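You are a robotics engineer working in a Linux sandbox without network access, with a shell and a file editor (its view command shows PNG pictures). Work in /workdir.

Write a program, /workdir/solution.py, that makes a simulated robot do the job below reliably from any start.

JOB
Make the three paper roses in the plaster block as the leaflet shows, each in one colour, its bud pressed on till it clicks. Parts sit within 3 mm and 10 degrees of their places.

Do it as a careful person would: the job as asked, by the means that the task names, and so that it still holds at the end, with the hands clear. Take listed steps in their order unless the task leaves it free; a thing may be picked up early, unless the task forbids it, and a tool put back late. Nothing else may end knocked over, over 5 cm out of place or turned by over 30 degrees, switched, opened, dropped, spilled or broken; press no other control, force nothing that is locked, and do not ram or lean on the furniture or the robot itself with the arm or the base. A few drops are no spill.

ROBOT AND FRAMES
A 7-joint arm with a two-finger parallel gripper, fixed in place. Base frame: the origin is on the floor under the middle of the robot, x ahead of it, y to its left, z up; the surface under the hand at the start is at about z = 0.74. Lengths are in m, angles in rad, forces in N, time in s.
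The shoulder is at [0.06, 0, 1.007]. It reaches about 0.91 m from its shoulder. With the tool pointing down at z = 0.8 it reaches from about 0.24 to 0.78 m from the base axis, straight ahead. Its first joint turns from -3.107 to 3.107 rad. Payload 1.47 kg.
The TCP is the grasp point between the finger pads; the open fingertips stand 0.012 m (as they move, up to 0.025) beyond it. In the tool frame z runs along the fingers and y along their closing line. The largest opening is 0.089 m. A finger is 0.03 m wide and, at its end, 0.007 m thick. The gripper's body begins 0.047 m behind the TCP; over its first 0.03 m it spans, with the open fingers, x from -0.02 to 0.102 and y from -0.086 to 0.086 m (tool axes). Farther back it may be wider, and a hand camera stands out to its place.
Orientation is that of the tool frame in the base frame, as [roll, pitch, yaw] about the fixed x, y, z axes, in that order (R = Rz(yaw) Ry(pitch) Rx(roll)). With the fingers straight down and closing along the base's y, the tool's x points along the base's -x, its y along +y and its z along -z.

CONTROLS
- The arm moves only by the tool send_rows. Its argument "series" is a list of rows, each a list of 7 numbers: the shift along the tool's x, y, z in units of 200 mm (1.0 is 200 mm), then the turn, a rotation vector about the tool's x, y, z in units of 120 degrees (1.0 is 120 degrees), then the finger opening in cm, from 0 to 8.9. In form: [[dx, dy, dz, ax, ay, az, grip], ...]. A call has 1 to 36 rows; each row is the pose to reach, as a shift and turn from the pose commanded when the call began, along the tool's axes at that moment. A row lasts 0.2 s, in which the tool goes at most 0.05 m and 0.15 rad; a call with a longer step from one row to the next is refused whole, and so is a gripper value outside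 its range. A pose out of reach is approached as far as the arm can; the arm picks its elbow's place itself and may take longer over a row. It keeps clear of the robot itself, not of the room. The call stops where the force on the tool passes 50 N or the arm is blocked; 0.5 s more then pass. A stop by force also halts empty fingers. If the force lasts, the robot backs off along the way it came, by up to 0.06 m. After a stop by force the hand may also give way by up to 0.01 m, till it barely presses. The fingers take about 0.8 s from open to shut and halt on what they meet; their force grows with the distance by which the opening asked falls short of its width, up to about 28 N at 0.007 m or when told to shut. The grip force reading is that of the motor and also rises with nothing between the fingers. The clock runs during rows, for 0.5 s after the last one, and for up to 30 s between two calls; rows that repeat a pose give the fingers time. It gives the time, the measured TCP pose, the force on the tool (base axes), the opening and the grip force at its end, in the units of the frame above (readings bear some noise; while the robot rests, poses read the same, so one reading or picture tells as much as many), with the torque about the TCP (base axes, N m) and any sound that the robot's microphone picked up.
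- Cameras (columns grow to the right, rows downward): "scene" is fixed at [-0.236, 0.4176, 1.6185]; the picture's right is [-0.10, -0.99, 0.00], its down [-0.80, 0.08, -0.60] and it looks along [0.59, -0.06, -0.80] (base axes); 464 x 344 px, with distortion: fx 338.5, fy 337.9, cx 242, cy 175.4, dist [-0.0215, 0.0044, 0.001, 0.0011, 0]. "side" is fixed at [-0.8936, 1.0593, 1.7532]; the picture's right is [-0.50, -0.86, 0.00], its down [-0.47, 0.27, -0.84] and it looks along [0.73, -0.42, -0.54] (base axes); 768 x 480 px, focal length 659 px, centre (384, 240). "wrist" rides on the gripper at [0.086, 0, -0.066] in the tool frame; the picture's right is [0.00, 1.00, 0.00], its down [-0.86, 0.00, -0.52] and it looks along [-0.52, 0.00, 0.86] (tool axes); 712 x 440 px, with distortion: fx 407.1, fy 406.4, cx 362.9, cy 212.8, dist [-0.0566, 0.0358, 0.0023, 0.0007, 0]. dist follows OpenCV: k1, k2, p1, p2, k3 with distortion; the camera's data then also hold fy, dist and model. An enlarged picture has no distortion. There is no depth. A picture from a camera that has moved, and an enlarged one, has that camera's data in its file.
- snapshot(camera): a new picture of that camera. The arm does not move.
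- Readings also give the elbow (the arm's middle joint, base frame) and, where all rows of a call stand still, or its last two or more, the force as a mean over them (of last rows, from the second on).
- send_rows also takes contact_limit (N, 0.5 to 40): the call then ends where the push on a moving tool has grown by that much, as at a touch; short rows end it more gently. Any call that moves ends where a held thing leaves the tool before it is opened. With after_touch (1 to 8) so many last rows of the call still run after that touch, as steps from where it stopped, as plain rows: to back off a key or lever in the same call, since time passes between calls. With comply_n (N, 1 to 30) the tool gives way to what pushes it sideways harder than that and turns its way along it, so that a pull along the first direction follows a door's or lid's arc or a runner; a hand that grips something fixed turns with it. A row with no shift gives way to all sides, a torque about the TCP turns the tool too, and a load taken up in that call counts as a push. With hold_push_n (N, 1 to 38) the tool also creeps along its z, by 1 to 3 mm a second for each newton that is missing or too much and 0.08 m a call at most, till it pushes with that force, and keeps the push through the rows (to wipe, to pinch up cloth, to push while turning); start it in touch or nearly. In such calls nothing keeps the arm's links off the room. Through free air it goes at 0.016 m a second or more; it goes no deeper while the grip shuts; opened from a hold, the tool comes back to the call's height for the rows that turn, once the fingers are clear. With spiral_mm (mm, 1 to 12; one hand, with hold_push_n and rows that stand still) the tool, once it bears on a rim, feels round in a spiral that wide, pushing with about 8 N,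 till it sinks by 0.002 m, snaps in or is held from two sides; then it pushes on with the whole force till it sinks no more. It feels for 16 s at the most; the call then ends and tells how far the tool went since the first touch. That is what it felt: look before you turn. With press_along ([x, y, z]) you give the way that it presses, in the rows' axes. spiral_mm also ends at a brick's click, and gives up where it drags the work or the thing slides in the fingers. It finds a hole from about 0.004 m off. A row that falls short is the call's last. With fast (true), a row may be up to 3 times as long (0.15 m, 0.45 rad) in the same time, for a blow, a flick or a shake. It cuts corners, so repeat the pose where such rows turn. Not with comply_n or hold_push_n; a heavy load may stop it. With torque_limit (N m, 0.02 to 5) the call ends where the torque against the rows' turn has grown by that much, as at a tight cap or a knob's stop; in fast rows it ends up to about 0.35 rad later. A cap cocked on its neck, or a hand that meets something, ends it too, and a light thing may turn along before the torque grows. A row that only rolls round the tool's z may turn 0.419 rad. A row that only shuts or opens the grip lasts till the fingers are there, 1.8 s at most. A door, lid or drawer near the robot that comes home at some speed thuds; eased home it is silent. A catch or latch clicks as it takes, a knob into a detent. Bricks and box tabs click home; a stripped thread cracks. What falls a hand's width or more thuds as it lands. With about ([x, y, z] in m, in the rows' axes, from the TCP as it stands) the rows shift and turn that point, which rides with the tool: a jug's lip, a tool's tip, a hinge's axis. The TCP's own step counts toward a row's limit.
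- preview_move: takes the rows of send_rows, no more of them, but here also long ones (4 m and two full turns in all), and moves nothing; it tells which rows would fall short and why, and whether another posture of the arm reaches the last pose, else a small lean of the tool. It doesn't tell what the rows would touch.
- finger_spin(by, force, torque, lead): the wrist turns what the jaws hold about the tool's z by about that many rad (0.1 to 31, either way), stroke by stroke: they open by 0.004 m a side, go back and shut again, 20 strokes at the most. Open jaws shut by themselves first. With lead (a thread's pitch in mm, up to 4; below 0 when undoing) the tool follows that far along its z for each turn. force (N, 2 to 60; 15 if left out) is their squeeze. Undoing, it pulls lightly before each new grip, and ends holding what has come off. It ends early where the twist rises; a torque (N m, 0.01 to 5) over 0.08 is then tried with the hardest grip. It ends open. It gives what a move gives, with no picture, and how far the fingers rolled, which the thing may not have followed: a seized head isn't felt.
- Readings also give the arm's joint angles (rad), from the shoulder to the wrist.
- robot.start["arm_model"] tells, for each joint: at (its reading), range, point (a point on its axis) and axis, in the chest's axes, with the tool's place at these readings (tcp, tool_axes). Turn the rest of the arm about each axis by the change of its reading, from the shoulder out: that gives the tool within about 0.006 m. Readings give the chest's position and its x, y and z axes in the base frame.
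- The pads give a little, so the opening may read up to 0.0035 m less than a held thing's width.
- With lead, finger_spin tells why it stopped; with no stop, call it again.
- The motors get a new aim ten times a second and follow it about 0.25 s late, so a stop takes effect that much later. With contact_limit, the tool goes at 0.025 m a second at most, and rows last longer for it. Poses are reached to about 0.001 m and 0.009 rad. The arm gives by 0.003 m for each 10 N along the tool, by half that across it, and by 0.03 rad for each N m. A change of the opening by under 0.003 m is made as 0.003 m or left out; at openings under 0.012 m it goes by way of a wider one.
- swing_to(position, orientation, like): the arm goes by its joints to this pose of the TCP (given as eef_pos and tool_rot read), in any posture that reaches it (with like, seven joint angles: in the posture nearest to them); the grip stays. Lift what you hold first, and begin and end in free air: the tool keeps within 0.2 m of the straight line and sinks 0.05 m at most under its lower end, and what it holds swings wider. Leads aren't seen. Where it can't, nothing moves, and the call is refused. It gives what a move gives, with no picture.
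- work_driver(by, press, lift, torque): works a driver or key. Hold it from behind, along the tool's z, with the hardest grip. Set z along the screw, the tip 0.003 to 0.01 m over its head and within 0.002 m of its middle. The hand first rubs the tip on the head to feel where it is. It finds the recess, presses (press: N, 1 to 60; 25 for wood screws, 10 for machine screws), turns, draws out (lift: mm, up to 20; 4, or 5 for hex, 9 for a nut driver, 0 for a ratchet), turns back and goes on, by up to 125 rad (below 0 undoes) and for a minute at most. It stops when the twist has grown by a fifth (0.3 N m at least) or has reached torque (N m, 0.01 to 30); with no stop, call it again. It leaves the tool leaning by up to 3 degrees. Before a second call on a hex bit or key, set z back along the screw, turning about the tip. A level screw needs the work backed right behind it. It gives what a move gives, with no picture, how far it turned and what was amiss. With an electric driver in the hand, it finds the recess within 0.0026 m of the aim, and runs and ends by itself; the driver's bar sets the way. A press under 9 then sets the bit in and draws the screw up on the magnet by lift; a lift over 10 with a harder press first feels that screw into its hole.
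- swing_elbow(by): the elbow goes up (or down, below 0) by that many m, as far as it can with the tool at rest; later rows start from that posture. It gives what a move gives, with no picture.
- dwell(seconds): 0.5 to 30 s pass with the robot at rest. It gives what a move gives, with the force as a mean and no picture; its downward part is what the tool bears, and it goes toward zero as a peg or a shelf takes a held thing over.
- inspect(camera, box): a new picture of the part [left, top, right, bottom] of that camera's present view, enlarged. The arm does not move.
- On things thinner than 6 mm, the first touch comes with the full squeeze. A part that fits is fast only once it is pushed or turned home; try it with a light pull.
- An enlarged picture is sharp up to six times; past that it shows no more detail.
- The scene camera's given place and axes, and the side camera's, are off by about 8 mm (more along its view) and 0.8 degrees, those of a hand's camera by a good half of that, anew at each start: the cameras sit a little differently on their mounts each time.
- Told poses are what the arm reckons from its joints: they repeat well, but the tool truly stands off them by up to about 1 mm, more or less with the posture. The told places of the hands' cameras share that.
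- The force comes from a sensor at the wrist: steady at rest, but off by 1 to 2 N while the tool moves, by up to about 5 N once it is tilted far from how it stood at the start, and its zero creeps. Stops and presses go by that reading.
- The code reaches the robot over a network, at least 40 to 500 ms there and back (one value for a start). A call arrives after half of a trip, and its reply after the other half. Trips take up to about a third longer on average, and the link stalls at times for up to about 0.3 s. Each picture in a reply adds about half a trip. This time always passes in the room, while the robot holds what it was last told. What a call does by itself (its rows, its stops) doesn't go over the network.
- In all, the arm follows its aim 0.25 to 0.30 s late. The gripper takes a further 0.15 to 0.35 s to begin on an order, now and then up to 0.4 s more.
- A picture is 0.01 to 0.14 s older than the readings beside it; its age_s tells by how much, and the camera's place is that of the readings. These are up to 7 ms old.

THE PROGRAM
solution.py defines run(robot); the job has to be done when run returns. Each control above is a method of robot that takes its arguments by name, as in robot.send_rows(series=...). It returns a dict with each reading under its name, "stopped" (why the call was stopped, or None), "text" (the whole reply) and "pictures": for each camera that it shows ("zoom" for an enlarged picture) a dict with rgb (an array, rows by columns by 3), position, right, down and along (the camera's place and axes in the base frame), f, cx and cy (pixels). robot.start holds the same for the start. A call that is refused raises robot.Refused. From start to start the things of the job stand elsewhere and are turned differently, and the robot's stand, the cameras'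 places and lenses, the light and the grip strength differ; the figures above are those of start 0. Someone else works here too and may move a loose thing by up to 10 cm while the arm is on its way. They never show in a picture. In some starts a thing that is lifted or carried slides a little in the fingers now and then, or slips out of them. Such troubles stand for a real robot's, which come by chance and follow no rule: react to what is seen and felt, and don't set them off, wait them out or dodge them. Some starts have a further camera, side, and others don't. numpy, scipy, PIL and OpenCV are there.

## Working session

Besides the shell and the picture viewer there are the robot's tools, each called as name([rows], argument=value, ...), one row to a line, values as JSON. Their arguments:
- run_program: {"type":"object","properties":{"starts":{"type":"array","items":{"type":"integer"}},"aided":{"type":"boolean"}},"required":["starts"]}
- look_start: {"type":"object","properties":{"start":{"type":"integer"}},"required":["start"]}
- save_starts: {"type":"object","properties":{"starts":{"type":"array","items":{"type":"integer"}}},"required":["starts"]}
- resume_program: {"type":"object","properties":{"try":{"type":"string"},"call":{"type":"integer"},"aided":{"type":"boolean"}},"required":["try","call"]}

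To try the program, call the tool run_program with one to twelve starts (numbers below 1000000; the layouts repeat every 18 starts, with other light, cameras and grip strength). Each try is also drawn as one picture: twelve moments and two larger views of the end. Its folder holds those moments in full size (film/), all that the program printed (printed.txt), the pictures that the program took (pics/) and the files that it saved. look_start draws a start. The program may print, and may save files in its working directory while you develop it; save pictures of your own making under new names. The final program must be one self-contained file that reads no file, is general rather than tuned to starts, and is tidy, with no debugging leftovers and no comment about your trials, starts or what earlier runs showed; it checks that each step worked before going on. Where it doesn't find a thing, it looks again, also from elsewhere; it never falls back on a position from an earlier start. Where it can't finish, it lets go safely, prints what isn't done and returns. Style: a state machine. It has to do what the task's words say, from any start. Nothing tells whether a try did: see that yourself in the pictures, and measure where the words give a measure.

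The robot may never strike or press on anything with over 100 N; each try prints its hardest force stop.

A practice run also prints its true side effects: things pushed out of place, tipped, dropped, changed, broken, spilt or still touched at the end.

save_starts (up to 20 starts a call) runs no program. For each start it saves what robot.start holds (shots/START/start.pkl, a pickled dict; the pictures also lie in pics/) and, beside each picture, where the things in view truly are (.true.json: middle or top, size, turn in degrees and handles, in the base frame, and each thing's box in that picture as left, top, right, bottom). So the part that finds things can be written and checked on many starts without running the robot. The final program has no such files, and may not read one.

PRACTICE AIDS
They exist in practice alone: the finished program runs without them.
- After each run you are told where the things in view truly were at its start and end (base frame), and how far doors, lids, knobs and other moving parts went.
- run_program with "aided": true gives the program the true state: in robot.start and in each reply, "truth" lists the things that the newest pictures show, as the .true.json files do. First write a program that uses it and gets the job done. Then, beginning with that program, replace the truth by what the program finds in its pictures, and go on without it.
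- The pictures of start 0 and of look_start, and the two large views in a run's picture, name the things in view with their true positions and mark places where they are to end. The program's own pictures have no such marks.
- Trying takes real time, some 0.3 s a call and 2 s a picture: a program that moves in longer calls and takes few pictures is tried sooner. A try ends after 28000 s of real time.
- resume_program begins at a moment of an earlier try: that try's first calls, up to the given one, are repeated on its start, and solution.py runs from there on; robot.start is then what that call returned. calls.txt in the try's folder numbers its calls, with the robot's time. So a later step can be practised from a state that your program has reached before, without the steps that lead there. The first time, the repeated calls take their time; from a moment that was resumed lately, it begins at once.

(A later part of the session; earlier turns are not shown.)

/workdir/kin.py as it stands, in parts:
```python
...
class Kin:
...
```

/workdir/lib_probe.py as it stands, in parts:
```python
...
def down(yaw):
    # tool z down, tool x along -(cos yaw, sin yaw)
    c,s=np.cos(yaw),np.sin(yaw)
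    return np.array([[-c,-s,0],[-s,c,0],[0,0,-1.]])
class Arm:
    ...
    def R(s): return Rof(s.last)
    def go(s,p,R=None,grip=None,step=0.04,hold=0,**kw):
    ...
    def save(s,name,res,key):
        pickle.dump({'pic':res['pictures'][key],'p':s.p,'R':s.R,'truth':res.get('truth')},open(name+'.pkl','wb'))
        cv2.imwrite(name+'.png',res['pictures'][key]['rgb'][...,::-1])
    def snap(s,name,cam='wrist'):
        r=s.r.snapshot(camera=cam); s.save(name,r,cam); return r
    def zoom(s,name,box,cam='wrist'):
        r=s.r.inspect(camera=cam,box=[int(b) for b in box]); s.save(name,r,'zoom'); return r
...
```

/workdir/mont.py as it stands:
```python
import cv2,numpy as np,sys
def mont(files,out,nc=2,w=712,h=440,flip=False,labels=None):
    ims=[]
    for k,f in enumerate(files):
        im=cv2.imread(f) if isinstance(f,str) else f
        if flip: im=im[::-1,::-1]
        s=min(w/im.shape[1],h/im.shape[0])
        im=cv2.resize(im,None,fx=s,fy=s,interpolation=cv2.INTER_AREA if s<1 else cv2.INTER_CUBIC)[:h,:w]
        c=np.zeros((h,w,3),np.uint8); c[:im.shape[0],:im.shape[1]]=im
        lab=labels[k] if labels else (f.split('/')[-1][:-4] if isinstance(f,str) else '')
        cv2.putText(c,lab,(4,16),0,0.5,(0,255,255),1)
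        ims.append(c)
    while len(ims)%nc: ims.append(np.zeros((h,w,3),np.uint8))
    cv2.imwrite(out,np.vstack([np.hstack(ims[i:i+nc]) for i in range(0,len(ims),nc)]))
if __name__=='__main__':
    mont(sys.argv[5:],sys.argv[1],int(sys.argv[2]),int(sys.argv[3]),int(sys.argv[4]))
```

```bash
cd /workdir; head -8 runs/005_start2/printed.txt; python3 -c "
from mont import *
d='runs/005_start2/'
mont([d+n+'.png' for n in 'side0 side8'.split()]+[],'v/a.png',flip=True)
mont([d+n+'.png' for n in 'grip1 grip2 fing8.9 fing5 fing1.5 fing0'.split()],'v/b.png')
"
```

```text
would fall short: row 1 (row 1: the arm would meet the robot's body; short by 0.0 m and 0.855 rad; another posture of the arm reaches the last pose)
swing [-0.1106 -0.3977 -0.      2.1931  0.      1.346   1.1463] 3.776145223382867e-16 got [-0.101, -0.4, -0.007, 2.196, -0.003, 1.342, 1.145] 6.6 [0.     0.     0.0001]
108 40 [-0.251, 0.278, -0.229, 1.74, 0.298, 1.382, 0.686] [-0.001  -0.0004 -0.0011] 8.6
108 60 [-0.045, -0.051, -0.126, 2.182, -0.035, 1.004, 1.107] [0.0002 0.0009 0.0001] 10.8
108 85 [0.031, -0.19, 0.119, 2.379, -0.538, 0.946, 1.726] [ 0.0006 -0.0008  0.0009] 12.8
150 70 [0.093, -0.19, -0.178, 2.281, -0.148, 0.878, 0.522] [-0.0005 -0.0005 -0.0009] 15.4
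198 80 [0.262, -0.422, -0.417, 2.52, 0.002, 0.677, -0.469] [0.     0.0002 0.0008] 18.0
245 70 [0.483, -0.187, -0.585, 2.222, 0.087, 1.012, -1.269] [-0.0002 -0.0001 -0.0011] 20.5
```

View /workdir/v/a.png

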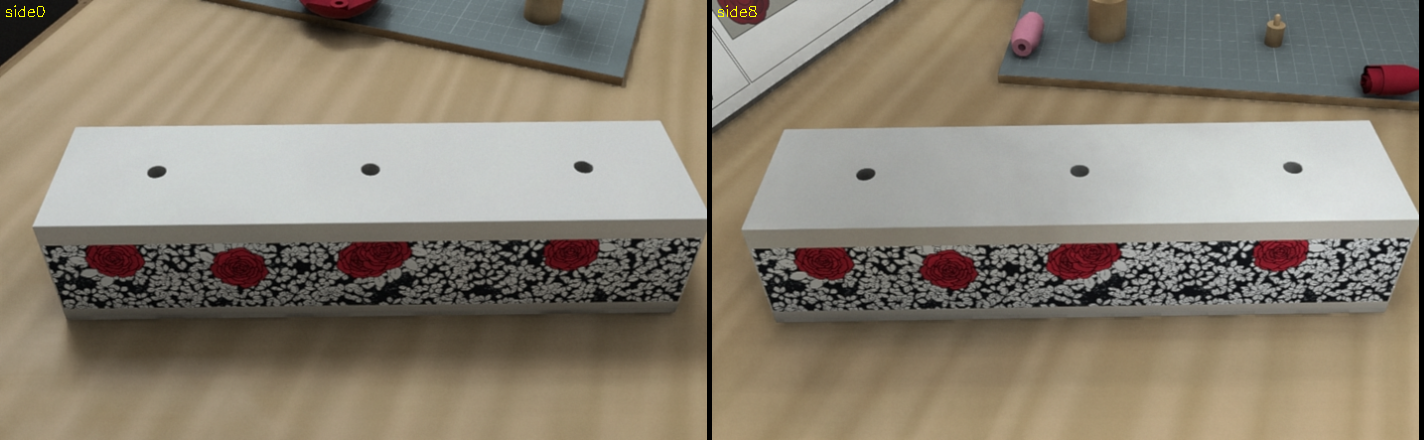

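View /workdir/v/b.png

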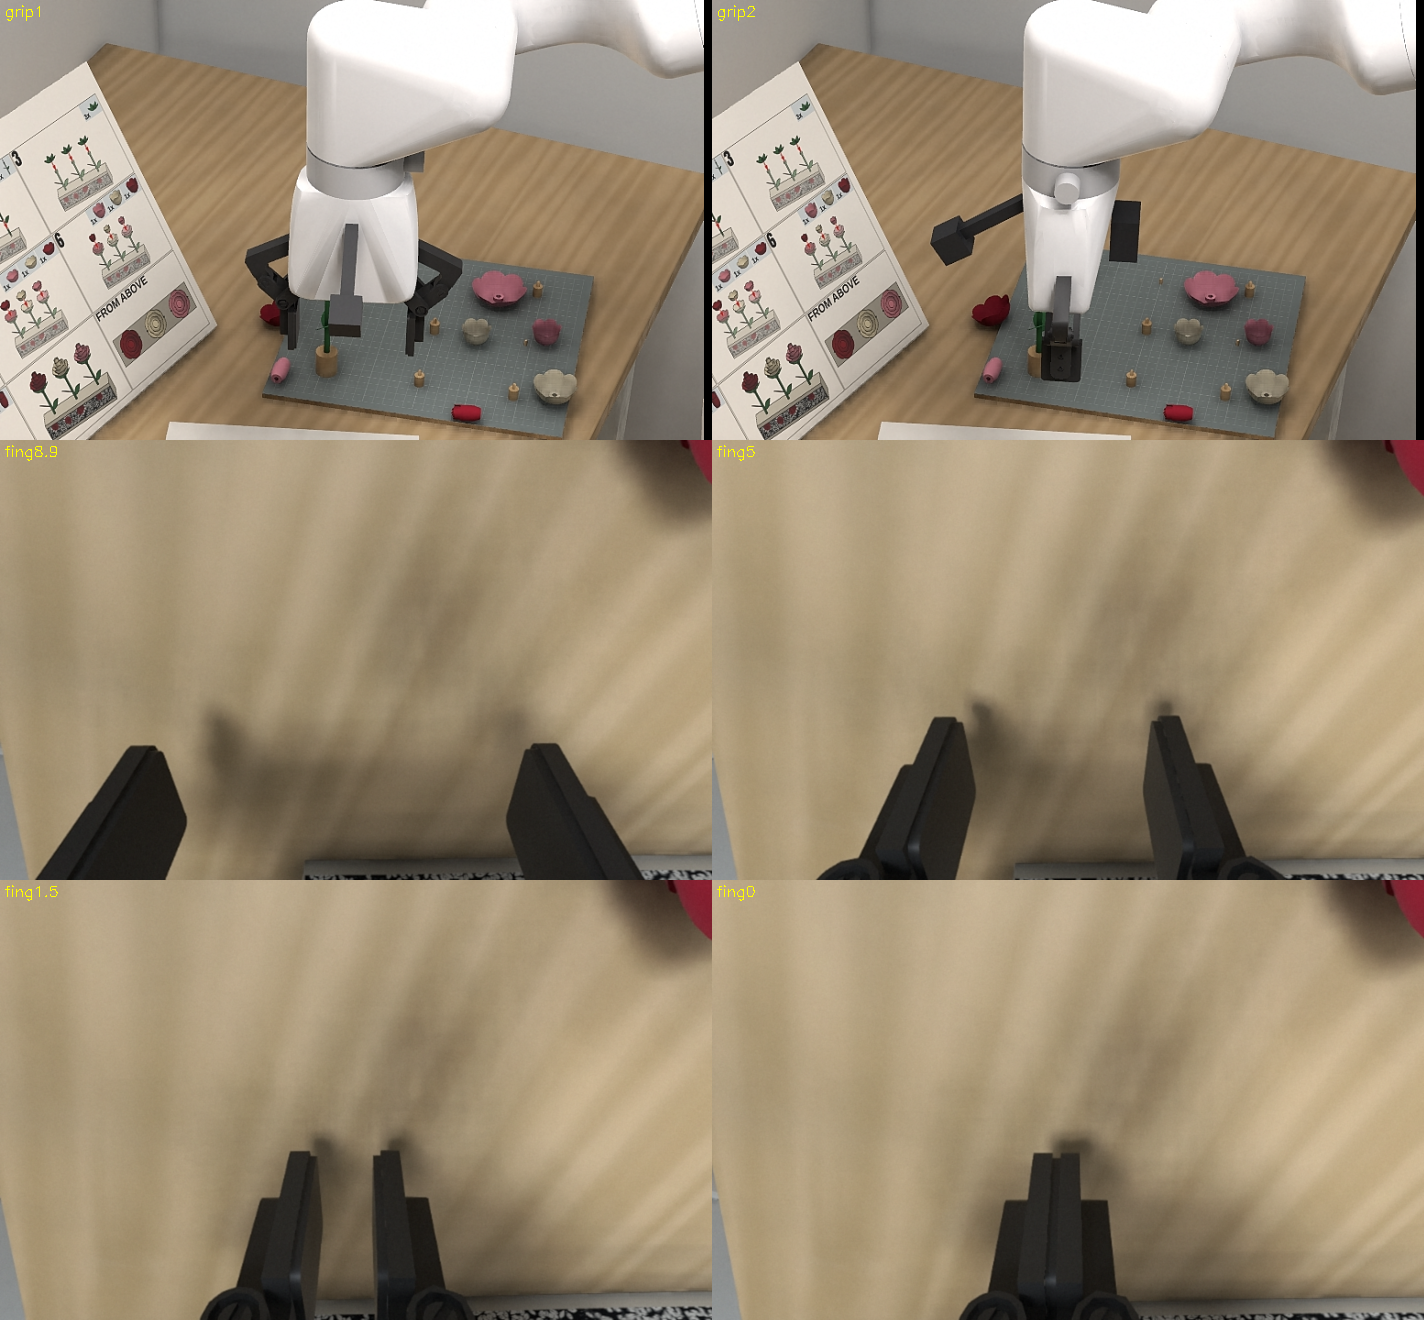

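```bash
cd /workdir; cat > ba0.py <<'EOF'
import pickle,numpy as np,cv2
from scipy.optimize import least_squares
from scipy.spatial.transform import Rotation as Rot
np.set_printoptions(precision=3,suppress=True,linewidth=200)
def proj(pic,P,C=None,A=None):
    C=pic['position'] if C is None else C
    A=np.array([pic['right'],pic['down'],pic['along']]) if A is None else A
    d=(np.atleast_2d(P)-C)@A.T; x,y=d[:,0]/d[:,2],d[:,1]/d[:,2]
    if 'dist' in pic:
        k1,k2,p1,p2,k3=pic['dist']; r2=x*x+y*y; g=1+k1*r2+k2*r2*r2+k3*r2**3
        x,y=x*g+2*p1*x*y+p2*(r2+2*x*x),y*g+p1*(r2+2*y*y)+2*p2*x*y
    return np.c_[pic['cx']+pic['f']*x,pic['cy']+pic.get('fy',pic['f'])*y]
def corr(d,x):
    pic=d['pic']; R=d['R']
    A=np.array([pic['right'],pic['down'],pic['along']])
    return pic['position']+R@x[:3]*1e-3, A@(R@Rot.from_rotvec(x[3:6]*1e-3).as_matrix()@R.T).T
if __name__=='__main__':
    c=np.array([0.486,-0.044,0.79]); u=np.array([np.cos(np.radians(18)),np.sin(np.radians(18)),0])
    H0=np.array([c+k*0.08*u for k in (-1,0,1)])
    D=[pickle.load(open(f'runs/005_start2/{n}.pkl','rb')) for n in [f'cal{i}' for i in range(10)]+['side0','side8']]
    obs=[]
    for d in D:
        g=d['pic']['rgb'].astype(float).mean(2); o=[]
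        for p in proj(d['pic'],H0):
            w=int(d['pic']['f']/407*18); x0,y0=int(p[0])-w,int(p[1])-w
            s=g[y0:y0+2*w,x0:x0+2*w]
            j,i=np.unravel_index(cv2.GaussianBlur(s,(0,0),2).argmin(),s.shape)
            w=int(d['pic']['f']/407*10); x0,y0=x0+i-w,y0+j-w
            s=g[y0:y0+2*w+1,x0:x0+2*w+1]; bg=np.median(np.r_[s[0],s[-1],s[:,0],s[:,-1]])
            W=np.clip((bg*0.9-s)/(bg*0.35),0,1); yy,xx=np.mgrid[:s.shape[0],:s.shape[1]]
            o.append([x0+(W*xx).sum()/W.sum(),y0+(W*yy).sum()/W.sum()])
        obs.append(np.array(o))
        print(d['R'].T@(d['pic']['position']-d['p'])*1000, d['R'].T@d['pic']['along'],d['R'].T@d['pic']['right'])
    def res(x):
        H=H0+x[6:].reshape(3,3)*1e-3
        return np.concatenate([((proj(d['pic'],H,*corr(d,x))-o)*407/d['pic']['f']).ravel() for d,o in zip(D,obs)])
    r=least_squares(res,np.zeros(15)); print(r.x[:6]); H=H0+r.x[6:].reshape(3,3)*1e-3; print(H*1000,np.linalg.norm(np.diff(H,axis=0),axis=1)*1000); print(r.fun.reshape(-1,6))
    print(np.sqrt(np.diag(np.linalg.inv(r.jac.T@r.jac)))*r.fun.std())
    np.save('he2.npy',r.x[:6])
EOF
python3 ba0.py
```

```text
[ 86.31   -0.704 -66.036] [-0.517  0.002  0.856] [ 0.001  1.    -0.001]
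[ 86.439  -0.8   -65.936] [-0.518  0.     0.855] [0.001 1.    0.   ]
[ 86.105  -0.474 -65.752] [-0.518  0.001  0.855] [-0.     1.    -0.001]
[ 86.844  -0.507 -66.041] [-0.518 -0.     0.856] [0.001 1.    0.001]
[ 86.882  -0.123 -64.856] [-0.518 -0.001  0.856] [-0.001  1.     0.   ]
[ 86.809   0.506 -65.706] [-0.516 -0.001  0.857] [0.001 1.    0.001]
[ 86.047   0.926 -65.835] [-0.516 -0.001  0.856] [0.    1.    0.002]
[ 86.216   0.67  -65.805] [-0.516  0.001  0.857] [ 0.001  1.    -0.   ]
[ 86.317   0.846 -65.709] [-0.516  0.001  0.857] [ 0.001  1.    -0.001]
[ 85.793   0.83  -65.988] [-0.517  0.001  0.856] [-0.     1.    -0.001]
[ 86.45   -0.833 -66.402] [-0.516  0.002  0.856] [ 0.001  1.    -0.001]
[ 86.076   0.88  -65.732] [-0.515  0.001  0.857] [ 0.001  1.    -0.001]
[-1.93   6.096  5.034 -1.371 -2.334  7.015]
[[410.961 -68.71  789.46 ]
 [486.785 -43.319 789.459]
 [562.598 -17.973 789.463]] [79.962 79.939]
[[ 0.018 -0.039  0.057 -0.112  0.216 -0.163]
 [-0.189  0.194 -0.361  0.136 -0.014  0.149]
 [ 0.102  0.075 -0.046  0.117  0.102  0.024]
 [ 0.097  0.071 -0.091  0.001  0.053  0.071]
 [ 0.204 -0.088  0.139 -0.002  0.082  0.072]
 [ 0.215  0.005  0.12   0.103  0.08  -0.016]
 [ 0.137 -0.165  0.023 -0.172  0.263 -0.075]
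 [ 0.058 -0.085 -0.079 -0.101  0.088 -0.148]
 [-0.271  0.432 -0.355  0.496  0.001  0.491]
 [ 0.195 -0.005  0.314 -0.087  0.504 -0.01 ]
 [-0.226 -0.383 -0.204 -0.38   0.05  -0.411]
 [-0.554  0.005 -0.488 -0.028 -0.256  0.018]]
[0.708 0.321 1.017 1.026 1.157 1.956 0.347 0.198 0.13  0.042 0.047 0.129 0.348 0.198 0.129]
```

```bash
cd /workdir; cat > ba1.py <<'EOF'
exec(open('ba0.py').read().split("    def res(x)")[0].replace("        print(d['R']","        0 and print(d['R']"))
for d in D:
    pic=d['pic']; A=np.array([pic['right'],pic['down'],pic['along']])
    A0=np.array([[0,1,0],[-0.856,0,-0.517],[-0.517,0,0.856]]); Rc=A.T@A0
    print((pic['position']-d['p']-Rc@np.array([0.0863,0,-0.0659]))*1000, Rot.from_matrix(Rc@d['R'].T).as_rotvec()*1000)
for mode in (0,1):
    def pose(d,x):
        pic=d['pic']; A=np.array([pic['right'],pic['down'],pic['along']]); Rc=A.T@A0
        C=pic['position'] if mode==0 else d['p']+Rc@np.array([0.0863,0,-0.0659])
        return C+Rc@x[:3]*1e-3, A@(Rc@Rot.from_rotvec(x[3:6]*1e-3).as_matrix()@Rc.T).T
    def res(x):
        H=H0+x[6:].reshape(3,3)*1e-3
        return np.concatenate([((proj(d['pic'],H,*pose(d,x))-o)*407/d['pic']['f']).ravel() for d,o in zip(D,obs)])
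    r=least_squares(res,np.zeros(15)); print(r.x[:6]); H=H0+r.x[6:].reshape(3,3)*1e-3; print(H*1000,r.fun.std())
EOF
python3 ba1.py
```

```text
[0.524 0.102 0.09 ] [-0.574  0.767  1.391]
[0.725 0.174 0.143] [1.206 0.397 0.661]
[ 0.295  0.361 -0.153] [ 1.038  1.522 -0.648]
[0.621 0.186 0.303] [0.775 0.483 0.998]
[ 0.734  0.488 -0.714] [ 0.292  0.943 -0.949]
[ 0.76   0.385 -0.224] [2.021 0.229 1.385]
[ 0.841  0.13  -0.197] [0.179 1.446 0.837]
[ 0.713  0.234 -0.207] [1.254 0.213 0.833]
[ 0.925  0.302 -0.336] [ 1.566 -0.108  1.077]
[0.899 0.498 0.098] [ 0.741 -0.785 -0.237]
[ 0.714 -0.123  0.337] [-1.047  0.323  1.672]
[ 0.999  0.111 -0.278] [1.931 0.139 0.897]
[-1.899  6.123  5.01  -1.245 -2.342  7.01 ]
[[410.937 -68.71  789.433]
 [486.78  -43.306 789.429]
 [562.613 -17.946 789.432]] 0.21655534926560532
[-2.173  5.558  4.809 -2.784 -1.352  4.795]
[[410.302 -69.16  789.607]
 [486.091 -43.671 789.611]
 [561.871 -18.203 789.62 ]] 0.25025163641487286
```

```bash
cd /workdir; cat >> lib_probe.py <<'EOF'
np.set_printoptions(precision=2,suppress=True,linewidth=200)
CAMP=np.array([0.086,0,-0.066]); CAMZ=np.array([-0.517,0,0.856])
def view_pose(P,yaw,elev,dist):
    R=down(yaw)@Rot.from_euler('y',-(58.87-elev),degrees=True).as_matrix()
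    return np.array(P)-R@(CAMP+CAMZ*dist),R
def zoom_at(a,name,half=60,c=(363,213)):
    return a.zoom(name,[c[0]-half,c[1]-half*440/712,c[0]+half,c[1]+half*440/712])
def tip(w): return 0.0253-0.055+np.sqrt(0.055**2-((w-0.019)/2)**2)
def rep(a,tag):
    r=a.last; print(tag,a.p*1000,'F',r['ft_force'],'M',r['moment'],'w',r['grip_width'],r['grasp_force'],{k:v for k,v in r.items() if 'sound' in k or 'heard' in k},'t',r['clock'])
def fine(a,p,R=None,n=3,v=False):
    a.go(p,R,hold=1)
    for i in range(n):
        e=(a.p-p)*1000
        if v: print('  err',e,Rot.from_matrix(a.R@R.T).as_rotvec()*1000)
        if np.linalg.norm(e)<0.3: break
        a.go(p,R,hold=1)
EOF
cat lib_probe.py kin.py > solution.py; cat >> solution.py <<'EOF'
def run(robot):
    a=Arm(robot); k=Kin(robot.start); D=np.radians
    H=np.array([[410.302,-69.16,789.607],[486.091,-43.671,789.611],[561.871,-18.203,789.62]])*1e-3
    a.go([0.45,0.1,1.05],down(D(-60)))
    # stem: leaves along tool y
    S=np.array([0.528,0.176,0.0]); Z=np.array([0,0,1.])
    R=down(D(-185))
    a.go([0.48,0.15,1.05],down(D(-120)))
    fine(a,S+Z*0.95,R,v=True); a.go(a.p,R,grip=2.5,hold=4)
    fine(a,S+Z*(0.860+0.0247),R,v=True); a.snap('s0')
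    a.go(a.p,R,grip=0,hold=5); rep(a,'gripped'); a.snap('s1')
    a.go(S+Z*0.93,R,step=0.01); rep(a,'lift'); a.go(S+Z*1.0,R); a.snap('s2')
    R=down(D(-252)); 
    a.go(H[1]*[1,1,0]+Z*1.0,R)
    zb=0.8847-0.746
    fine(a,H[1]+Z*(zb+0.004),R,v=True); a.snap('s3'); zoom_at(a,'s3z',60,(340,165))
    a.go(H[1]+Z*(zb-0.05),R,step=0.002,contact_limit=4); rep(a,'insert'); print(a.last['text'])
    a.snap('s4')
    r=robot.send_rows(series=[[0,0,0,0,0,0,0]]*10,hold_push_n=10,spiral_mm=3); a.last=r; print(r['text']); a.snap('s5')
EOF
```

```text
(no output)
```

run_program(starts=[2], aided=true)

```text
start 2: the program ran to its end; ended at 47 s after 25 calls; force stops 0; side effects: roses stem1 is still touched; picture: runs/006_start2/film.png
truly, at the start (base frame, m): plaster block middle [0.486, -0.044, 0.765], turned 18.0 degrees; rose stem middle [0.543, 0.355, 0.815], turned -95.0 degrees; green calyx middle [0.44, 0.274, 0.763], turned -95.0 degrees; red large petal ring middle [0.409, 0.147, 0.755], turned 90.0 degrees; red medium petal ring middle [0.599, -0.282, 0.752], turned 169.0 degrees; red small petal ring middle [0.312, 0.397, 0.756], turned -34.0 degrees; rose stem middle [0.528, 0.176, 0.815], turned -95.0 degrees; green calyx middle [0.338, 0.192, 0.763], turned -95.0 degrees; cream large petal ring middle [0.535, 0.266, 0.767], turned -95.0 degrees; cream medium petal ring middle [0.297, -0.267, 0.756], turned -8.0 degrees; cream small petal ring middle [0.4, -0.325, 0.756], turned -162.0 degrees; rose stem middle [0.522, -0.218, 0.815], turned -80.0 degrees; green calyx middle [0.554, -0.395, 0.763], turned -80.0 degrees; pink large petal ring middle [0.402, -0.405, 0.755], turned -175.0 degrees; pink medium petal ring middle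 [0.283, 0.314, 0.752], turned -72.0 degrees; pink small petal ring middle [0.334, -0.353, 0.756], turned 145.0 degrees
truly, at the end (base frame, m): plaster block middle [0.486, -0.044, 0.765], turned 18.0 degrees; rose stem middle [0.543, 0.355, 0.815], turned -95.0 degrees; green calyx middle [0.44, 0.274, 0.763], turned -95.0 degrees; red large petal ring middle [0.409, 0.147, 0.755], turned 90.0 degrees; red medium petal ring middle [0.599, -0.282, 0.752], turned 169.0 degrees; red small petal ring middle [0.312, 0.397, 0.756], turned -34.0 degrees; rose stem middle [0.487, -0.043, 0.859], turned -152.0 degrees; green calyx middle [0.338, 0.192, 0.763], turned -95.0 degrees; cream large petal ring middle [0.535, 0.266, 0.767], turned -95.0 degrees; cream medium petal ring middle [0.297, -0.267, 0.756], turned -8.0 degrees; cream small petal ring middle [0.4, -0.325, 0.756], turned -162.0 degrees; rose stem middle [0.522, -0.218, 0.815], turned -80.0 degrees; green calyx middle [0.554, -0.395, 0.763], turned -80.0 degrees; pink large petal ring middle [0.402, -0.405, 0.755], turned -175.0 degrees; pink medium petal ring middle [0.283, 0.314, 0.752], turned -72.0 degrees; pink small petal ring middle [0.334, -0.353, 0.756], turned 145.0 degrees
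  err [ 0.1  0.8 -0.1] [ 5.75  1.5  -1.74]
  err [-0.4 -0.8 -0.1] [-1.85 -2.85 -1.74]
  err [0.1 0.6 0.9] [-3.84 -2.67 -1.74]
  err [-0.1 -0.3 -0.4] [ 5.84  2.5  -1.74]
  err [-0.3  0.4 -0.4] [-1.76 -1.85 -1.74]
  err [-0.1 -0.4  0.8] [-1.76 -1.85 -1.74]
gripped [528.9 176.4 884.5] F [-0.2, 0.0, -0.2] M [-0.01, -0.05, 0.0] w 0.004 25.0 {} t 19.6
lift [527.9 175.6 930.1] F [-0.1, -0.3, -0.8] M [0.04, -0.02, 0.0] w 0.004 25.2 {} t 21.7
  err [ 0.01  0.27 -0.11] [ 4.3  -0.29 -3.37]
stopped stopped in row 4: the force on the tool changed by as much as was asked; the commanded pose now lies on the row's line, as far along as the tool got
insert [486.5 -43.2 928.3] F [-0.1, 0.4, 0.5] M [-0.08, 0.02, 0.01] w 0.004 25.7 {} t 29.3
clock: 29.3
eef_pos: [0.4865, -0.0432, 0.9283]
tool_rot: [3.142, 0.004, -1.26]
ft_force: [-0.1, 0.4, 0.5]
moment: [-0.08, 0.02, 0.01]
grip_width: 0.004
grasp_force: 25.7
joint angles: [0.939, -0.173, -1.007, 2.255, -0.171, 0.986, 1.293]
elbow: [0.0821, -0.0449, 1.3002]
joints allow a turn about the tool's z of: [1.745, -5.061]
chest position: [0.0002, -0.0001, 1.0071]
chest axes: [[1.0, 0.0, 0.0], [0.0, 1.0, 0.0], [0.0, 0.0, 1.0]]
stopped in row 4: the force on the tool changed by as much as was asked; the commanded pose now lies on the row's line, as far along as the tool got
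clock: 47.0
eef_pos: [0.4877, -0.0457, 0.926]
tool_rot: [-3.133, -0.002, -1.28]
ft_force: [-0.1, 0.0, 6.8]
mean force: [-0.7, -0.1, 7.63]
moment: [-0.06, 0.08, 0.0]
grip_width: 0.004
grasp_force: 25.2
joint angles: [0.869, -0.154, -0.949, 2.262, -0.148, 0.965, 1.288]
elbow: [0.0829, -0.0391, 1.301]
joints allow a turn about the tool's z of: [1.745, -4.887]
the tool went since the first touch: [0.0001, -0.0026, -0.0022]
chest position: [0.0001, -0.0001, 1.0071]
chest axes: [[1.0, 0.0, 0.0001], [0.0, 1.0, 0.0], [-0.0001, 0.0, 1.0]]
```

```bash
cd /workdir; python3 -c "
from mont import *
d='runs/006_start2/'
mont([d+n+'.png' for n in 's1 s2 s3z s5'.split()],'v/b.png')
"
```

```text
(no output)
```

View /workdir/v/b.png

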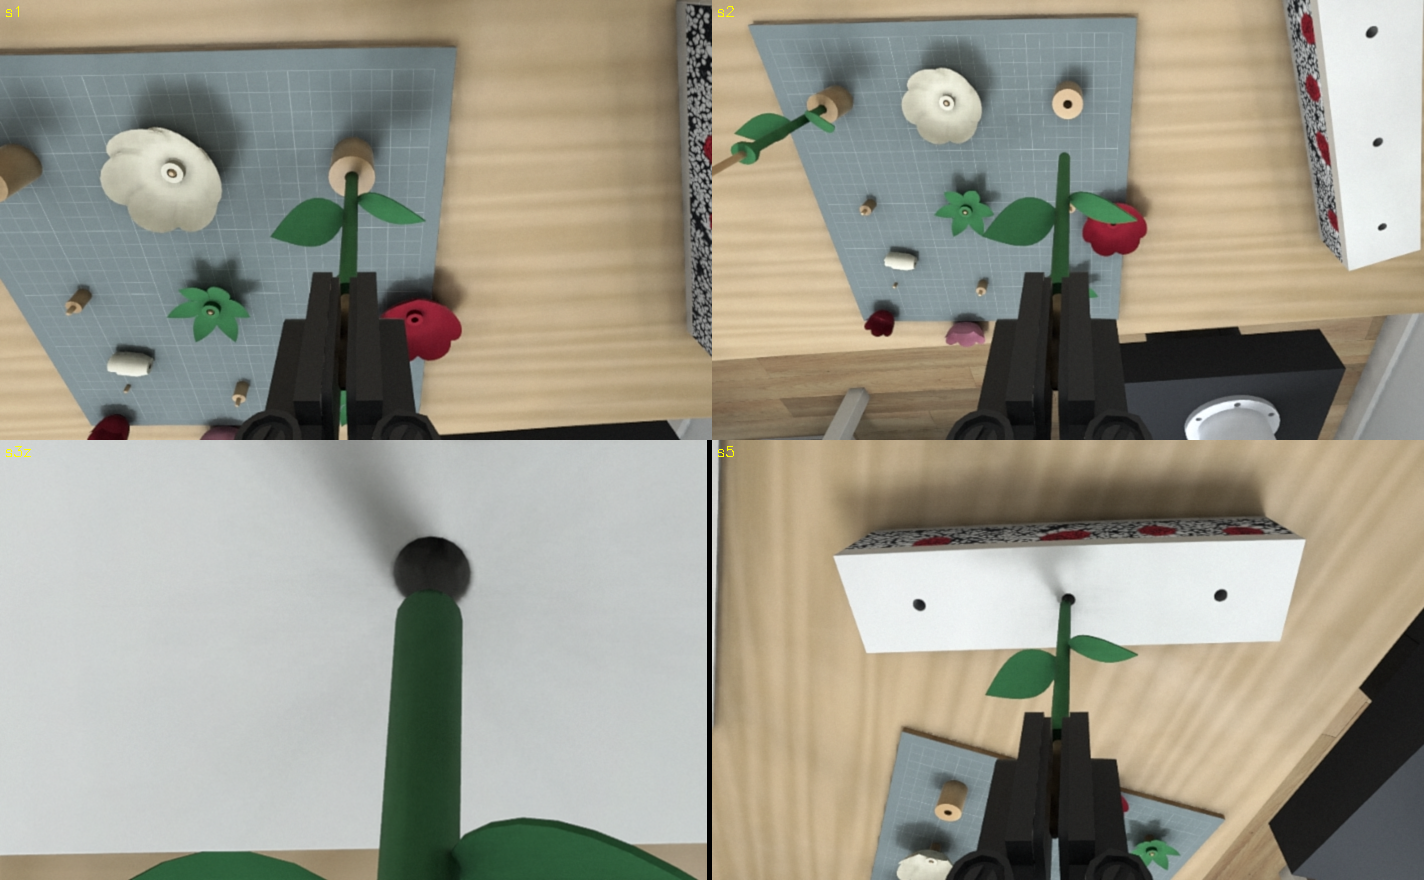

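```bash
cd /workdir; cat lib_probe.py kin.py > solution.py; cat >> solution.py <<'EOF'
def run(robot):
    a=Arm(robot); D=np.radians
    R=down(D(-72)); P=np.array([0.46,-0.04,0.93])
    a.go(P,R,hold=1)
    p0,R0=a.p,a.R; c=np.zeros(3)
    def step(d,n=1,hold=0,tag='',**kw):
        nonlocal c
        d=np.array(d)*1e-3; c=c+d
        rows=[list(d*k/n/0.2)+[0,0,0,8.9] for k in range(1,n+1)]; rows+=[rows[-1]]*hold
        a.last=robot.send_rows(series=rows,**kw)
        print(tag,c*1000,'err',(R0.T@(a.p-p0)-c)*1000,Rot.from_matrix(R0.T@a.R).as_rotvec()*1000)
    for i in range(3): step([0,0,0],hold=4,tag='hold')
    for i in range(8): step([0.3,0,0],tag='x+')
    for i in range(8): step([-0.3,0,0],tag='x-')
    for i in range(6): step([0,0.4,0],tag='y+')
    for i in range(6): step([0,-0.4,0],tag='y-')
    for i in range(10): step([0,0,2],tag='z+')
    for j in range(2):
        step([0,0,-20],tag='up')
        for i in range(4): step([0,0,5],n=3,tag='z+',contact_limit=3)
    a.last=robot.dwell(seconds=3); step([0,0,0],tag='dwell')
EOF
```

```text
(no output)
```

run_program(starts=[2], aided=true)

```text
start 2: the program ran to its end; ended at 62 s after 54 calls; force stops 0; side effects: none; picture: runs/007_start2/film.png
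truly, at the start (base frame, m): plaster block middle [0.486, -0.044, 0.765], turned 18.0 degrees; rose stem middle [0.543, 0.355, 0.815], turned -95.0 degrees; green calyx middle [0.44, 0.274, 0.763], turned -95.0 degrees; red large petal ring middle [0.409, 0.147, 0.755], turned 90.0 degrees; red medium petal ring middle [0.599, -0.282, 0.752], turned 169.0 degrees; red small petal ring middle [0.312, 0.397, 0.756], turned -34.0 degrees; rose stem middle [0.528, 0.176, 0.815], turned -95.0 degrees; green calyx middle [0.338, 0.192, 0.763], turned -95.0 degrees; cream large petal ring middle [0.535, 0.266, 0.767], turned -95.0 degrees; cream medium petal ring middle [0.297, -0.267, 0.756], turned -8.0 degrees; cream small petal ring middle [0.4, -0.325, 0.756], turned -162.0 degrees; rose stem middle [0.522, -0.218, 0.815], turned -80.0 degrees; green calyx middle [0.554, -0.395, 0.763], turned -80.0 degrees; pink large petal ring middle [0.402, -0.405, 0.755], turned -175.0 degrees; pink medium petal ring middle [0.283, 0.314, 0.752], turned -72.0 degrees; pink small petal ring middle [0.334, -0.353, 0.756], turned 145.0 degrees
truly, at the end (base frame, m): plaster block middle [0.486, -0.044, 0.765], turned 18.0 degrees; rose stem middle [0.543, 0.355, 0.815], turned -95.0 degrees; green calyx middle [0.44, 0.274, 0.763], turned -95.0 degrees; red large petal ring middle [0.409, 0.147, 0.755], turned 90.0 degrees; red medium petal ring middle [0.599, -0.282, 0.752], turned 169.0 degrees; red small petal ring middle [0.312, 0.397, 0.756], turned -34.0 degrees; rose stem middle [0.528, 0.176, 0.815], turned -95.0 degrees; green calyx middle [0.338, 0.192, 0.763], turned -95.0 degrees; cream large petal ring middle [0.535, 0.266, 0.767], turned -95.0 degrees; cream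 medium petal ring middle [0.297, -0.267, 0.756], turned -8.0 degrees; cream small petal ring middle [0.4, -0.325, 0.756], turned -162.0 degrees; rose stem middle [0.522, -0.218, 0.815], turned -80.0 degrees; green calyx middle [0.554, -0.395, 0.763], turned -80.0 degrees; pink large petal ring middle [0.402, -0.405, 0.755], turned -175.0 degrees; pink medium petal ring middle [0.283, 0.314, 0.752], turned -72.0 degrees; pink small petal ring middle [0.334, -0.353, 0.756], turned 145.0 degrees
. 0. 0.]
x+ [0.3 0.  0. ] err [-0.3  0.   0. ] [0. 0. 0.]
x+ [0.6 0.  0. ] err [ 0.38 -0.1   0.3 ] [0. 0. 0.]
x+ [0.9 0.  0. ] err [ 0.17 -0.07  0.3 ] [0. 0. 0.]
x+ [1.2 0.  0. ] err [-0.13 -0.07  0.3 ] [0. 0. 0.]
x+ [1.5 0.  0. ] err [0.59 0.05 0.1 ] [0. 0. 0.]
x+ [1.8 0.  0. ] err [0.38 0.08 0.1 ] [0. 0. 0.]
x+ [2.1 0.  0. ] err [0.08 0.08 0.1 ] [0. 0. 0.]
x+ [2.4 0.  0. ] err [ 0.79 -0.11  0.1 ] [0. 0. 0.]
x- [2.1 0.  0. ] err [ 1.09 -0.11  0.1 ] [0. 0. 0.]
x- [1.8 0.  0. ] err [ 0.22 -0.07  0.1 ] [0. 0. 0.]
x- [1.5 0.  0. ] err [ 0.55 -0.17  0.1 ] [0. 0. 0.]
x- [1.2 0.  0. ] err [ 0.85 -0.17  0.1 ] [0. 0. 0.]
x- [0.9 0.  0. ] err [ 0.05 -0.01  0.1 ] [0. 0. 0.]
x- [0.6 0.  0. ] err [ 0.38 -0.1   0.2 ] [0. 0. 0.]
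x- [0.3 0.  0. ] err [ 0.68 -0.1   0.2 ] [0. 0. 0.]
x- [0. 0. 0.] err [-0.03  0.09  0.2 ] [0. 0. 0.]
y+ [0.  0.4 0. ] err [-0.03 -0.31  0.2 ] [0. 0. 0.]
y+ [0.  0.8 0. ] err [0.29 0.56 0.3 ] [0. 0. 0.]
y+ [0.  1.2 0. ] err [0.42 0.09 0.3 ] [0. 0. 0.]
y+ [0.  1.6 0. ] err [0.74 0.64 0.3 ] [0. 0. 0.]
y+ [0. 2. 0.] err [0.64 0.21 0.2 ] [0. 0. 0.]
y+ [0.  2.4 0. ] err [ 0.64 -0.19  0.2 ] [0. 0. 0.]
y- [0. 2. 0.] err [0.55 0.18 0.2 ] [0. 0. 0.]
y- [0.  1.6 0. ] err [0.55 0.58 0.2 ] [0. 0. 0.]
y- [0.  1.2 0. ] err [ 0.35 -0.03  0.3 ] [0. 0. 0.]
y- [0.  0.8 0. ] err [0.45 0.4  0.3 ] [0. 0. 0.]
y- [0.  0.4 0. ] err [0.45 0.8  0.3 ] [0. 0. 0.]
y- [0. 0. 0.] err [0.29 0.09 0.2 ] [0. 0. 0.]
z+ [0. 0. 2.] err [0.29 0.09 0.4 ] [0. 0. 0.]
z+ [0. 0. 4.] err [ 0.32 -0.    0.3 ] [2. 0. 0.]
z+ [0. 0. 6.] err [0.41 0.03 0.5 ] [2. 0. 0.]
z+ [0. 0. 8.] err [0.48 0.15 0.5 ] [0. 0. 0.]
z+ [ 0.  0. 10.] err [0.57 0.18 0.6 ] [0. 0. 0.]
z+ [ 0.  0. 12.] err [0.73 0.34 0.7 ] [0. 0. 0.]
z+ [ 0.  0. 14.] err [0.32 0.31 0.8 ] [2. 0. 0.]
z+ [ 0.  0. 16.] err [ 0.44 -0.07 -0.3 ] [0. 0. 0.]
z+ [ 0.  0. 18.] err [0.13 0.24 0.  ] [0. 0. 0.]
z+ [ 0.  0. 20.] err [0.22 0.28 0.  ] [0. 0. 0.]
up [0. 0. 0.] err [-0.06 -0.13 -0.1 ] [-1.19 -0.    0.  ]
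z+ [0. 0. 5.] err [ 0.54 -0.04 -0.3 ] [2. 0. 0.]
z+ [ 0.  0. 10.] err [0.41 0.03 0.3 ] [0. 0. 0.]
z+ [ 0.  0. 15.] err [0.57 0.18 0.1 ] [-0.  0. -2.]
z+ [ 0.  0. 20.] err [0.35 0.21 0.4 ] [-0.19 -0.    0.  ]
up [0. 0. 0.] err [ 0.54 -0.03 -0.1 ] [-1.19 -0.    0.  ]
z+ [0. 0. 5.] err [0.51 0.69 0.9 ] [2. 0. 0.]
z+ [ 0.  0. 10.] err [ 0.7   0.43 -0.1 ] [-0.19 -0.    0.  ]
z+ [ 0.  0. 15.] err [0.54 0.59 0.4 ] [2. 0. 0.]
z+ [ 0.  0. 20.] err [ 0.51  0.37 -0.2 ] [-0.19 -0.    0.  ]
dwell [ 0.  0. 20.] err [ 0.6  0.4 -0.3] [-0.19 -0.    0.  ]
```

```bash
cd /workdir; head -32 runs/007_start2/printed.txt
```

```text
hold [0. 0. 0.] err [0.1  0.03 0.  ] [0. 0. 0.]
hold [0. 0. 0.] err [0.1  0.03 0.  ] [0. 0. 0.]
hold [0. 0. 0.] err [0.1  0.03 0.  ] [0. 0. 0.]
x+ [0.3 0.  0. ] err [-0.3  0.   0. ] [0. 0. 0.]
x+ [0.6 0.  0. ] err [ 0.38 -0.1   0.3 ] [0. 0. 0.]
x+ [0.9 0.  0. ] err [ 0.17 -0.07  0.3 ] [0. 0. 0.]
x+ [1.2 0.  0. ] err [-0.13 -0.07  0.3 ] [0. 0. 0.]
x+ [1.5 0.  0. ] err [0.59 0.05 0.1 ] [0. 0. 0.]
x+ [1.8 0.  0. ] err [0.38 0.08 0.1 ] [0. 0. 0.]
x+ [2.1 0.  0. ] err [0.08 0.08 0.1 ] [0. 0. 0.]
x+ [2.4 0.  0. ] err [ 0.79 -0.11  0.1 ] [0. 0. 0.]
x- [2.1 0.  0. ] err [ 1.09 -0.11  0.1 ] [0. 0. 0.]
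x- [1.8 0.  0. ] err [ 0.22 -0.07  0.1 ] [0. 0. 0.]
x- [1.5 0.  0. ] err [ 0.55 -0.17  0.1 ] [0. 0. 0.]
x- [1.2 0.  0. ] err [ 0.85 -0.17  0.1 ] [0. 0. 0.]
x- [0.9 0.  0. ] err [ 0.05 -0.01  0.1 ] [0. 0. 0.]
x- [0.6 0.  0. ] err [ 0.38 -0.1   0.2 ] [0. 0. 0.]
x- [0.3 0.  0. ] err [ 0.68 -0.1   0.2 ] [0. 0. 0.]
x- [0. 0. 0.] err [-0.03  0.09  0.2 ] [0. 0. 0.]
y+ [0.  0.4 0. ] err [-0.03 -0.31  0.2 ] [0. 0. 0.]
y+ [0.  0.8 0. ] err [0.29 0.56 0.3 ] [0. 0. 0.]
y+ [0.  1.2 0. ] err [0.42 0.09 0.3 ] [0. 0. 0.]
y+ [0.  1.6 0. ] err [0.74 0.64 0.3 ] [0. 0. 0.]
y+ [0. 2. 0.] err [0.64 0.21 0.2 ] [0. 0. 0.]
y+ [0.  2.4 0. ] err [ 0.64 -0.19  0.2 ] [0. 0. 0.]
y- [0. 2. 0.] err [0.55 0.18 0.2 ] [0. 0. 0.]
y- [0.  1.6 0. ] err [0.55 0.58 0.2 ] [0. 0. 0.]
y- [0.  1.2 0. ] err [ 0.35 -0.03  0.3 ] [0. 0. 0.]
y- [0.  0.8 0. ] err [0.45 0.4  0.3 ] [0. 0. 0.]
y- [0.  0.4 0. ] err [0.45 0.8  0.3 ] [0. 0. 0.]
y- [0. 0. 0.] err [0.29 0.09 0.2 ] [0. 0. 0.]
z+ [0. 0. 2.] err [0.29 0.09 0.4 ] [0. 0. 0.]
```

```bash
cd /workdir
cat lib_probe.py kin.py > solution.py; cat >> solution.py <<'EOF'
def run(robot):
    a=Arm(robot); D=np.radians; Z=np.array([0,0,1.])
    a.go([0.45,0.1,1.05],down(D(-60)))
    a.go([0.44,0.2,1.05],down(D(-120)))
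    def test(name,c,ztop,yaw,w,depth,zs):
        R=down(D(yaw)); c=np.array(c+[0.])
        a.go(a.p*[1,1,0]+Z*0.95); a.go(c+Z*0.95,R,grip=w*100+1.2,hold=2)
        z=ztop-depth+tip(w)
        a.go(c+Z*(z+0.02),R); a.go(c+Z*z,R,step=0.005,contact_limit=3); rep(a,name+' down')
        a.go(a.p,R,grip=0,hold=5); rep(a,'  grip')
        a.go(c+Z*(z+0.02),R,step=0.005);a.go(c+Z*(z+0.08),R); rep(a,'  lift'); zoom_at(a,name,zs,(345,305))
        a.go(c+Z*(z+0.02),R); a.go(c+Z*(z),R,step=0.004,contact_limit=3); rep(a,'  back')
        a.go(a.p,R,grip=w*100+1.2,hold=4); a.go(c+Z*(z+0.05),R)
    test('cal_flat',[0.44,0.274],0.768,-95,0.047,0.007,170)
    test('cal_tip',[0.44,0.274],0.768,-65,0.053,0.007,170)
    test('l_notch',[0.409,0.147],0.764,-90,0.054,0.008,170)
    test('l_petal',[0.409,0.147],0.764,-60,0.056,0.008,170)
    test('s_notch',[0.312,0.397],0.766,-34,0.028,0.008,100)
    test('s_petal',[0.312,0.397],0.766,-64,0.029,0.008,100)
    a.go([0.4,0.0,1.05],down(D(-100)))
    test('m_notch',[0.297,-0.267],0.766,-128,0.042,0.008,130)
    test('m_petal',[0.297,-0.267],0.766,-158,0.043,0.008,130)
    test('bud',[0.367,-0.202],0.762,-162,0.0155,0.013,100) if 0 else None
    a.go([0.4,0.0,1.1],down(D(-100)))
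EOF
```

```text
(no output)
```

run_program(starts=[2], aided=true)

```text
start 2: the program ran to its end; ended at 155 s after 100 calls; force stops 0; side effects: none; picture: runs/008_start2/film.png
truly, at the start (base frame, m): plaster block middle [0.486, -0.044, 0.765], turned 18.0 degrees; rose stem middle [0.543, 0.355, 0.815], turned -95.0 degrees; green calyx middle [0.44, 0.274, 0.763], turned -95.0 degrees; red large petal ring middle [0.409, 0.147, 0.755], turned 90.0 degrees; red medium petal ring middle [0.599, -0.282, 0.752], turned 169.0 degrees; red small petal ring middle [0.312, 0.397, 0.756], turned -34.0 degrees; rose stem middle [0.528, 0.176, 0.815], turned -95.0 degrees; green calyx middle [0.338, 0.192, 0.763], turned -95.0 degrees; cream large petal ring middle [0.535, 0.266, 0.767], turned -95.0 degrees; cream medium petal ring middle [0.297, -0.267, 0.756], turned -8.0 degrees; cream small petal ring middle [0.4, -0.325, 0.756], turned -162.0 degrees; rose stem middle [0.522, -0.218, 0.815], turned -80.0 degrees; green calyx middle [0.554, -0.395, 0.763], turned -80.0 degrees; pink large petal ring middle [0.402, -0.405, 0.755], turned -175.0 degrees; pink medium petal ring middle [0.283, 0.314, 0.752], turned -72.0 degrees; pink small petal ring middle [0.334, -0.353, 0.756], turned 145.0 degrees
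truly, at the end (base frame, m): plaster block middle [0.486, -0.044, 0.765], turned 18.0 degrees; rose stem middle [0.543, 0.355, 0.815], turned -95.0 degrees; green calyx middle [0.441, 0.273, 0.763], turned -95.0 degrees; red large petal ring middle [0.41, 0.147, 0.755], turned 90.0 degrees; red medium petal ring middle [0.599, -0.282, 0.752], turned 169.0 degrees; red small petal ring middle [0.312, 0.396, 0.756], turned -34.0 degrees; rose stem middle [0.528, 0.176, 0.815], turned -95.0 degrees; green calyx middle [0.338, 0.192, 0.763], turned -95.0 degrees; cream large petal ring middle [0.535, 0.266, 0.767], turned -95.0 degrees; cream medium petal ring middle [0.297, -0.268, 0.756], turned -8.0 degrees; cream small petal ring middle [0.4, -0.325, 0.756], turned -162.0 degrees; rose stem middle [0.522, -0.218, 0.815], turned -80.0 degrees; green calyx middle [0.554, -0.395, 0.763], turned -80.0 degrees; pink large petal ring middle [0.402, -0.405, 0.755], turned -175.0 degrees; pink medium petal ring middle [0.283, 0.314, 0.752], turned -72.0 degrees; pink small petal ring middle [0.334, -0.353, 0.756], turned 145.0 degrees
0.1, 0.1, -0.1] M [-0.02, 0.02, 0.0] w 0.052 25.9 {} t 51.2
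stopped stopped in row 6: the force on the tool changed by as much as was asked; the commanded pose now lies on the row's line, as far along as the tool got
  back [409.  147.1 778.6] F [0.3, 0.0, 0.3] M [-0.02, 0.01, 0.0] w 0.052 25.3 {} t 55.0
l_petal down [409.3 147.2 777.9] F [0.1, 0.6, 0.0] M [-0.09, 0.02, 0.0] w 0.0688 0.0 {} t 64.9
  grip [409.3 147.1 778.4] F [0.1, 0.5, 0.1] M [-0.08, 0.0, 0.0] w 0.0525 26.5 {} t 66.9
  lift [408.5 146.9 858.2] F [0.2, 0.2, -0.1] M [-0.03, 0.04, 0.0] w 0.0525 26.6 {} t 69.6
stopped stopped in row 5: the force on the tool changed by as much as was asked; the commanded pose now lies on the row's line, as far along as the tool got
  back [409.2 147.6 778.7] F [-0.3, 0.1, 0.2] M [-0.03, -0.03, -0.01] w 0.0525 26.1 {} t 73.3
s_notch down [312.1 397.3 782.8] F [0.3, 0.3, 0.0] M [-0.05, 0.05, -0.01] w 0.04 0.0 {} t 83.8
  grip [312.2 397.1 783.2] F [-0.1, 0.1, 0.4] M [-0.02, 0.01, 0.0] w 0.0272 27.6 {} t 85.8
  lift [311.9 396.9 863.7] F [0.0, 0.0, -0.4] M [-0.01, 0.01, -0.01] w 0.0272 28.1 {} t 88.6
stopped stopped in row 5: the force on the tool changed by as much as was asked; the commanded pose now lies on the row's line, as far along as the tool got
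  back [311.5 397.  783.2] F [0.1, 0.0, -0.3] M [-0.01, 0.02, 0.0] w 0.0272 27.9 {} t 92.2
s_petal down [311.5 398.2 783.2] F [0.1, 0.1, -0.3] M [-0.03, 0.03, 0.0] w 0.04 0.1 {} t 101.8
  grip [311.6 398.1 783.4] F [0.4, 0.2, 0.1] M [-0.04, 0.08, 0.0] w 0.028 27.7 {} t 103.8
  lift [312.2 396.8 862.5] F [0.1, -0.3, 0.1] M [0.05, 0.02, 0.0] w 0.028 27.3 {} t 106.5
  back [311.7 397.5 783.5] F [0.3, 0.2, 0.7] M [-0.03, -0.02, 0.0] w 0.028 27.7 {} t 110.0
m_notch down [ 296.9 -267.6  782.2] F [0.2, 0.2, 0.0] M [-0.04, 0.04, -0.01] w 0.054 0.0 {} t 123.4
  grip [ 296.8 -267.6  782.5] F [-0.2, 0.4, 0.0] M [-0.07, 0.0, 0.0] w 0.0387 25.4 {} t 125.4
  lift [ 296.4 -266.7  861.6] F [-0.4, 0.1, -0.3] M [-0.03, -0.05, -0.01] w 0.0387 26.5 {} t 128.2
  back [ 297.6 -267.2  782.5] F [-0.1, 0.0, 0.2] M [0.0, -0.03, 0.0] w 0.0387 25.4 {} t 131.4
m_petal down [ 297.4 -267.9  782.1] F [-0.1, -0.2, 0.0] M [0.02, -0.01, 0.0] w 0.0535 0.0 {} t 141.0
  grip [ 297.6 -267.5  782.4] F [-0.2, 0.0, 0.5] M [0.01, -0.02, 0.0] w 0.0395 26.4 {} t 142.9
  lift [ 296.3 -267.7  862.2] F [0.0, 0.5, -0.3] M [-0.09, 0.01, 0.0] w 0.0395 26.0 {} t 145.8
  back [ 297.2 -267.5  782.8] F [-0.3, -0.4, -0.3] M [0.05, -0.03, 0.0] w 0.0395 26.5 {} t 149.0
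```

```bash
cd /workdir; head -9 runs/008_start2/printed.txt;  python3 -c "
from mont import *
d='runs/008_start2/'
mont([d+n+'.png' for n in 'cal_flat cal_tip l_notch l_petal m_notch m_petal s_notch s_petal'.split()],'v/b.png',2,600,372)
"
```

```text
cal_flat down [440.1 274.8 784. ] F [-0.2, -0.1, -0.3] M [0.01, -0.02, 0.01] w 0.0587 0.0 {} t 11.4
  grip [440.7 274.9 784.6] F [0.0, 0.0, -0.1] M [0.0, 0.0, 0.01] w 0.0467 27.7 {} t 13.4
  lift [440.5 273.2 864.2] F [0.0, 0.0, -0.3] M [0.01, 0.01, 0.0] w 0.0467 27.6 {} t 16.2
  back [439.9 275.  784.9] F [-0.1, 0.2, -0.1] M [-0.03, -0.01, 0.01] w 0.0467 27.6 {} t 19.4
cal_tip down [440.3 274.7 783.4] F [-0.2, 0.5, 0.1] M [-0.07, -0.02, 0.0] w 0.0645 0.1 {} t 28.8
  grip [440.5 274.6 783.7] F [-0.1, 0.3, 0.0] M [-0.05, -0.01, 0.01] w 0.0527 27.8 {} t 30.8
  lift [439.6 273.7 862.8] F [-0.1, 0.0, 0.0] M [-0.02, -0.01, 0.0] w 0.0527 27.9 {} t 33.4
  back [440.2 274.6 783.8] F [0.5, 0.1, 0.8] M [0.01, 0.04, 0.01] w 0.0527 28.2 {} t 36.9
l_notch down [409.5 147.5 778.2] F [-0.2, 0.2, 0.0] M [-0.03, -0.03, 0.0] w 0.0653 0.1 {} t 46.4
```

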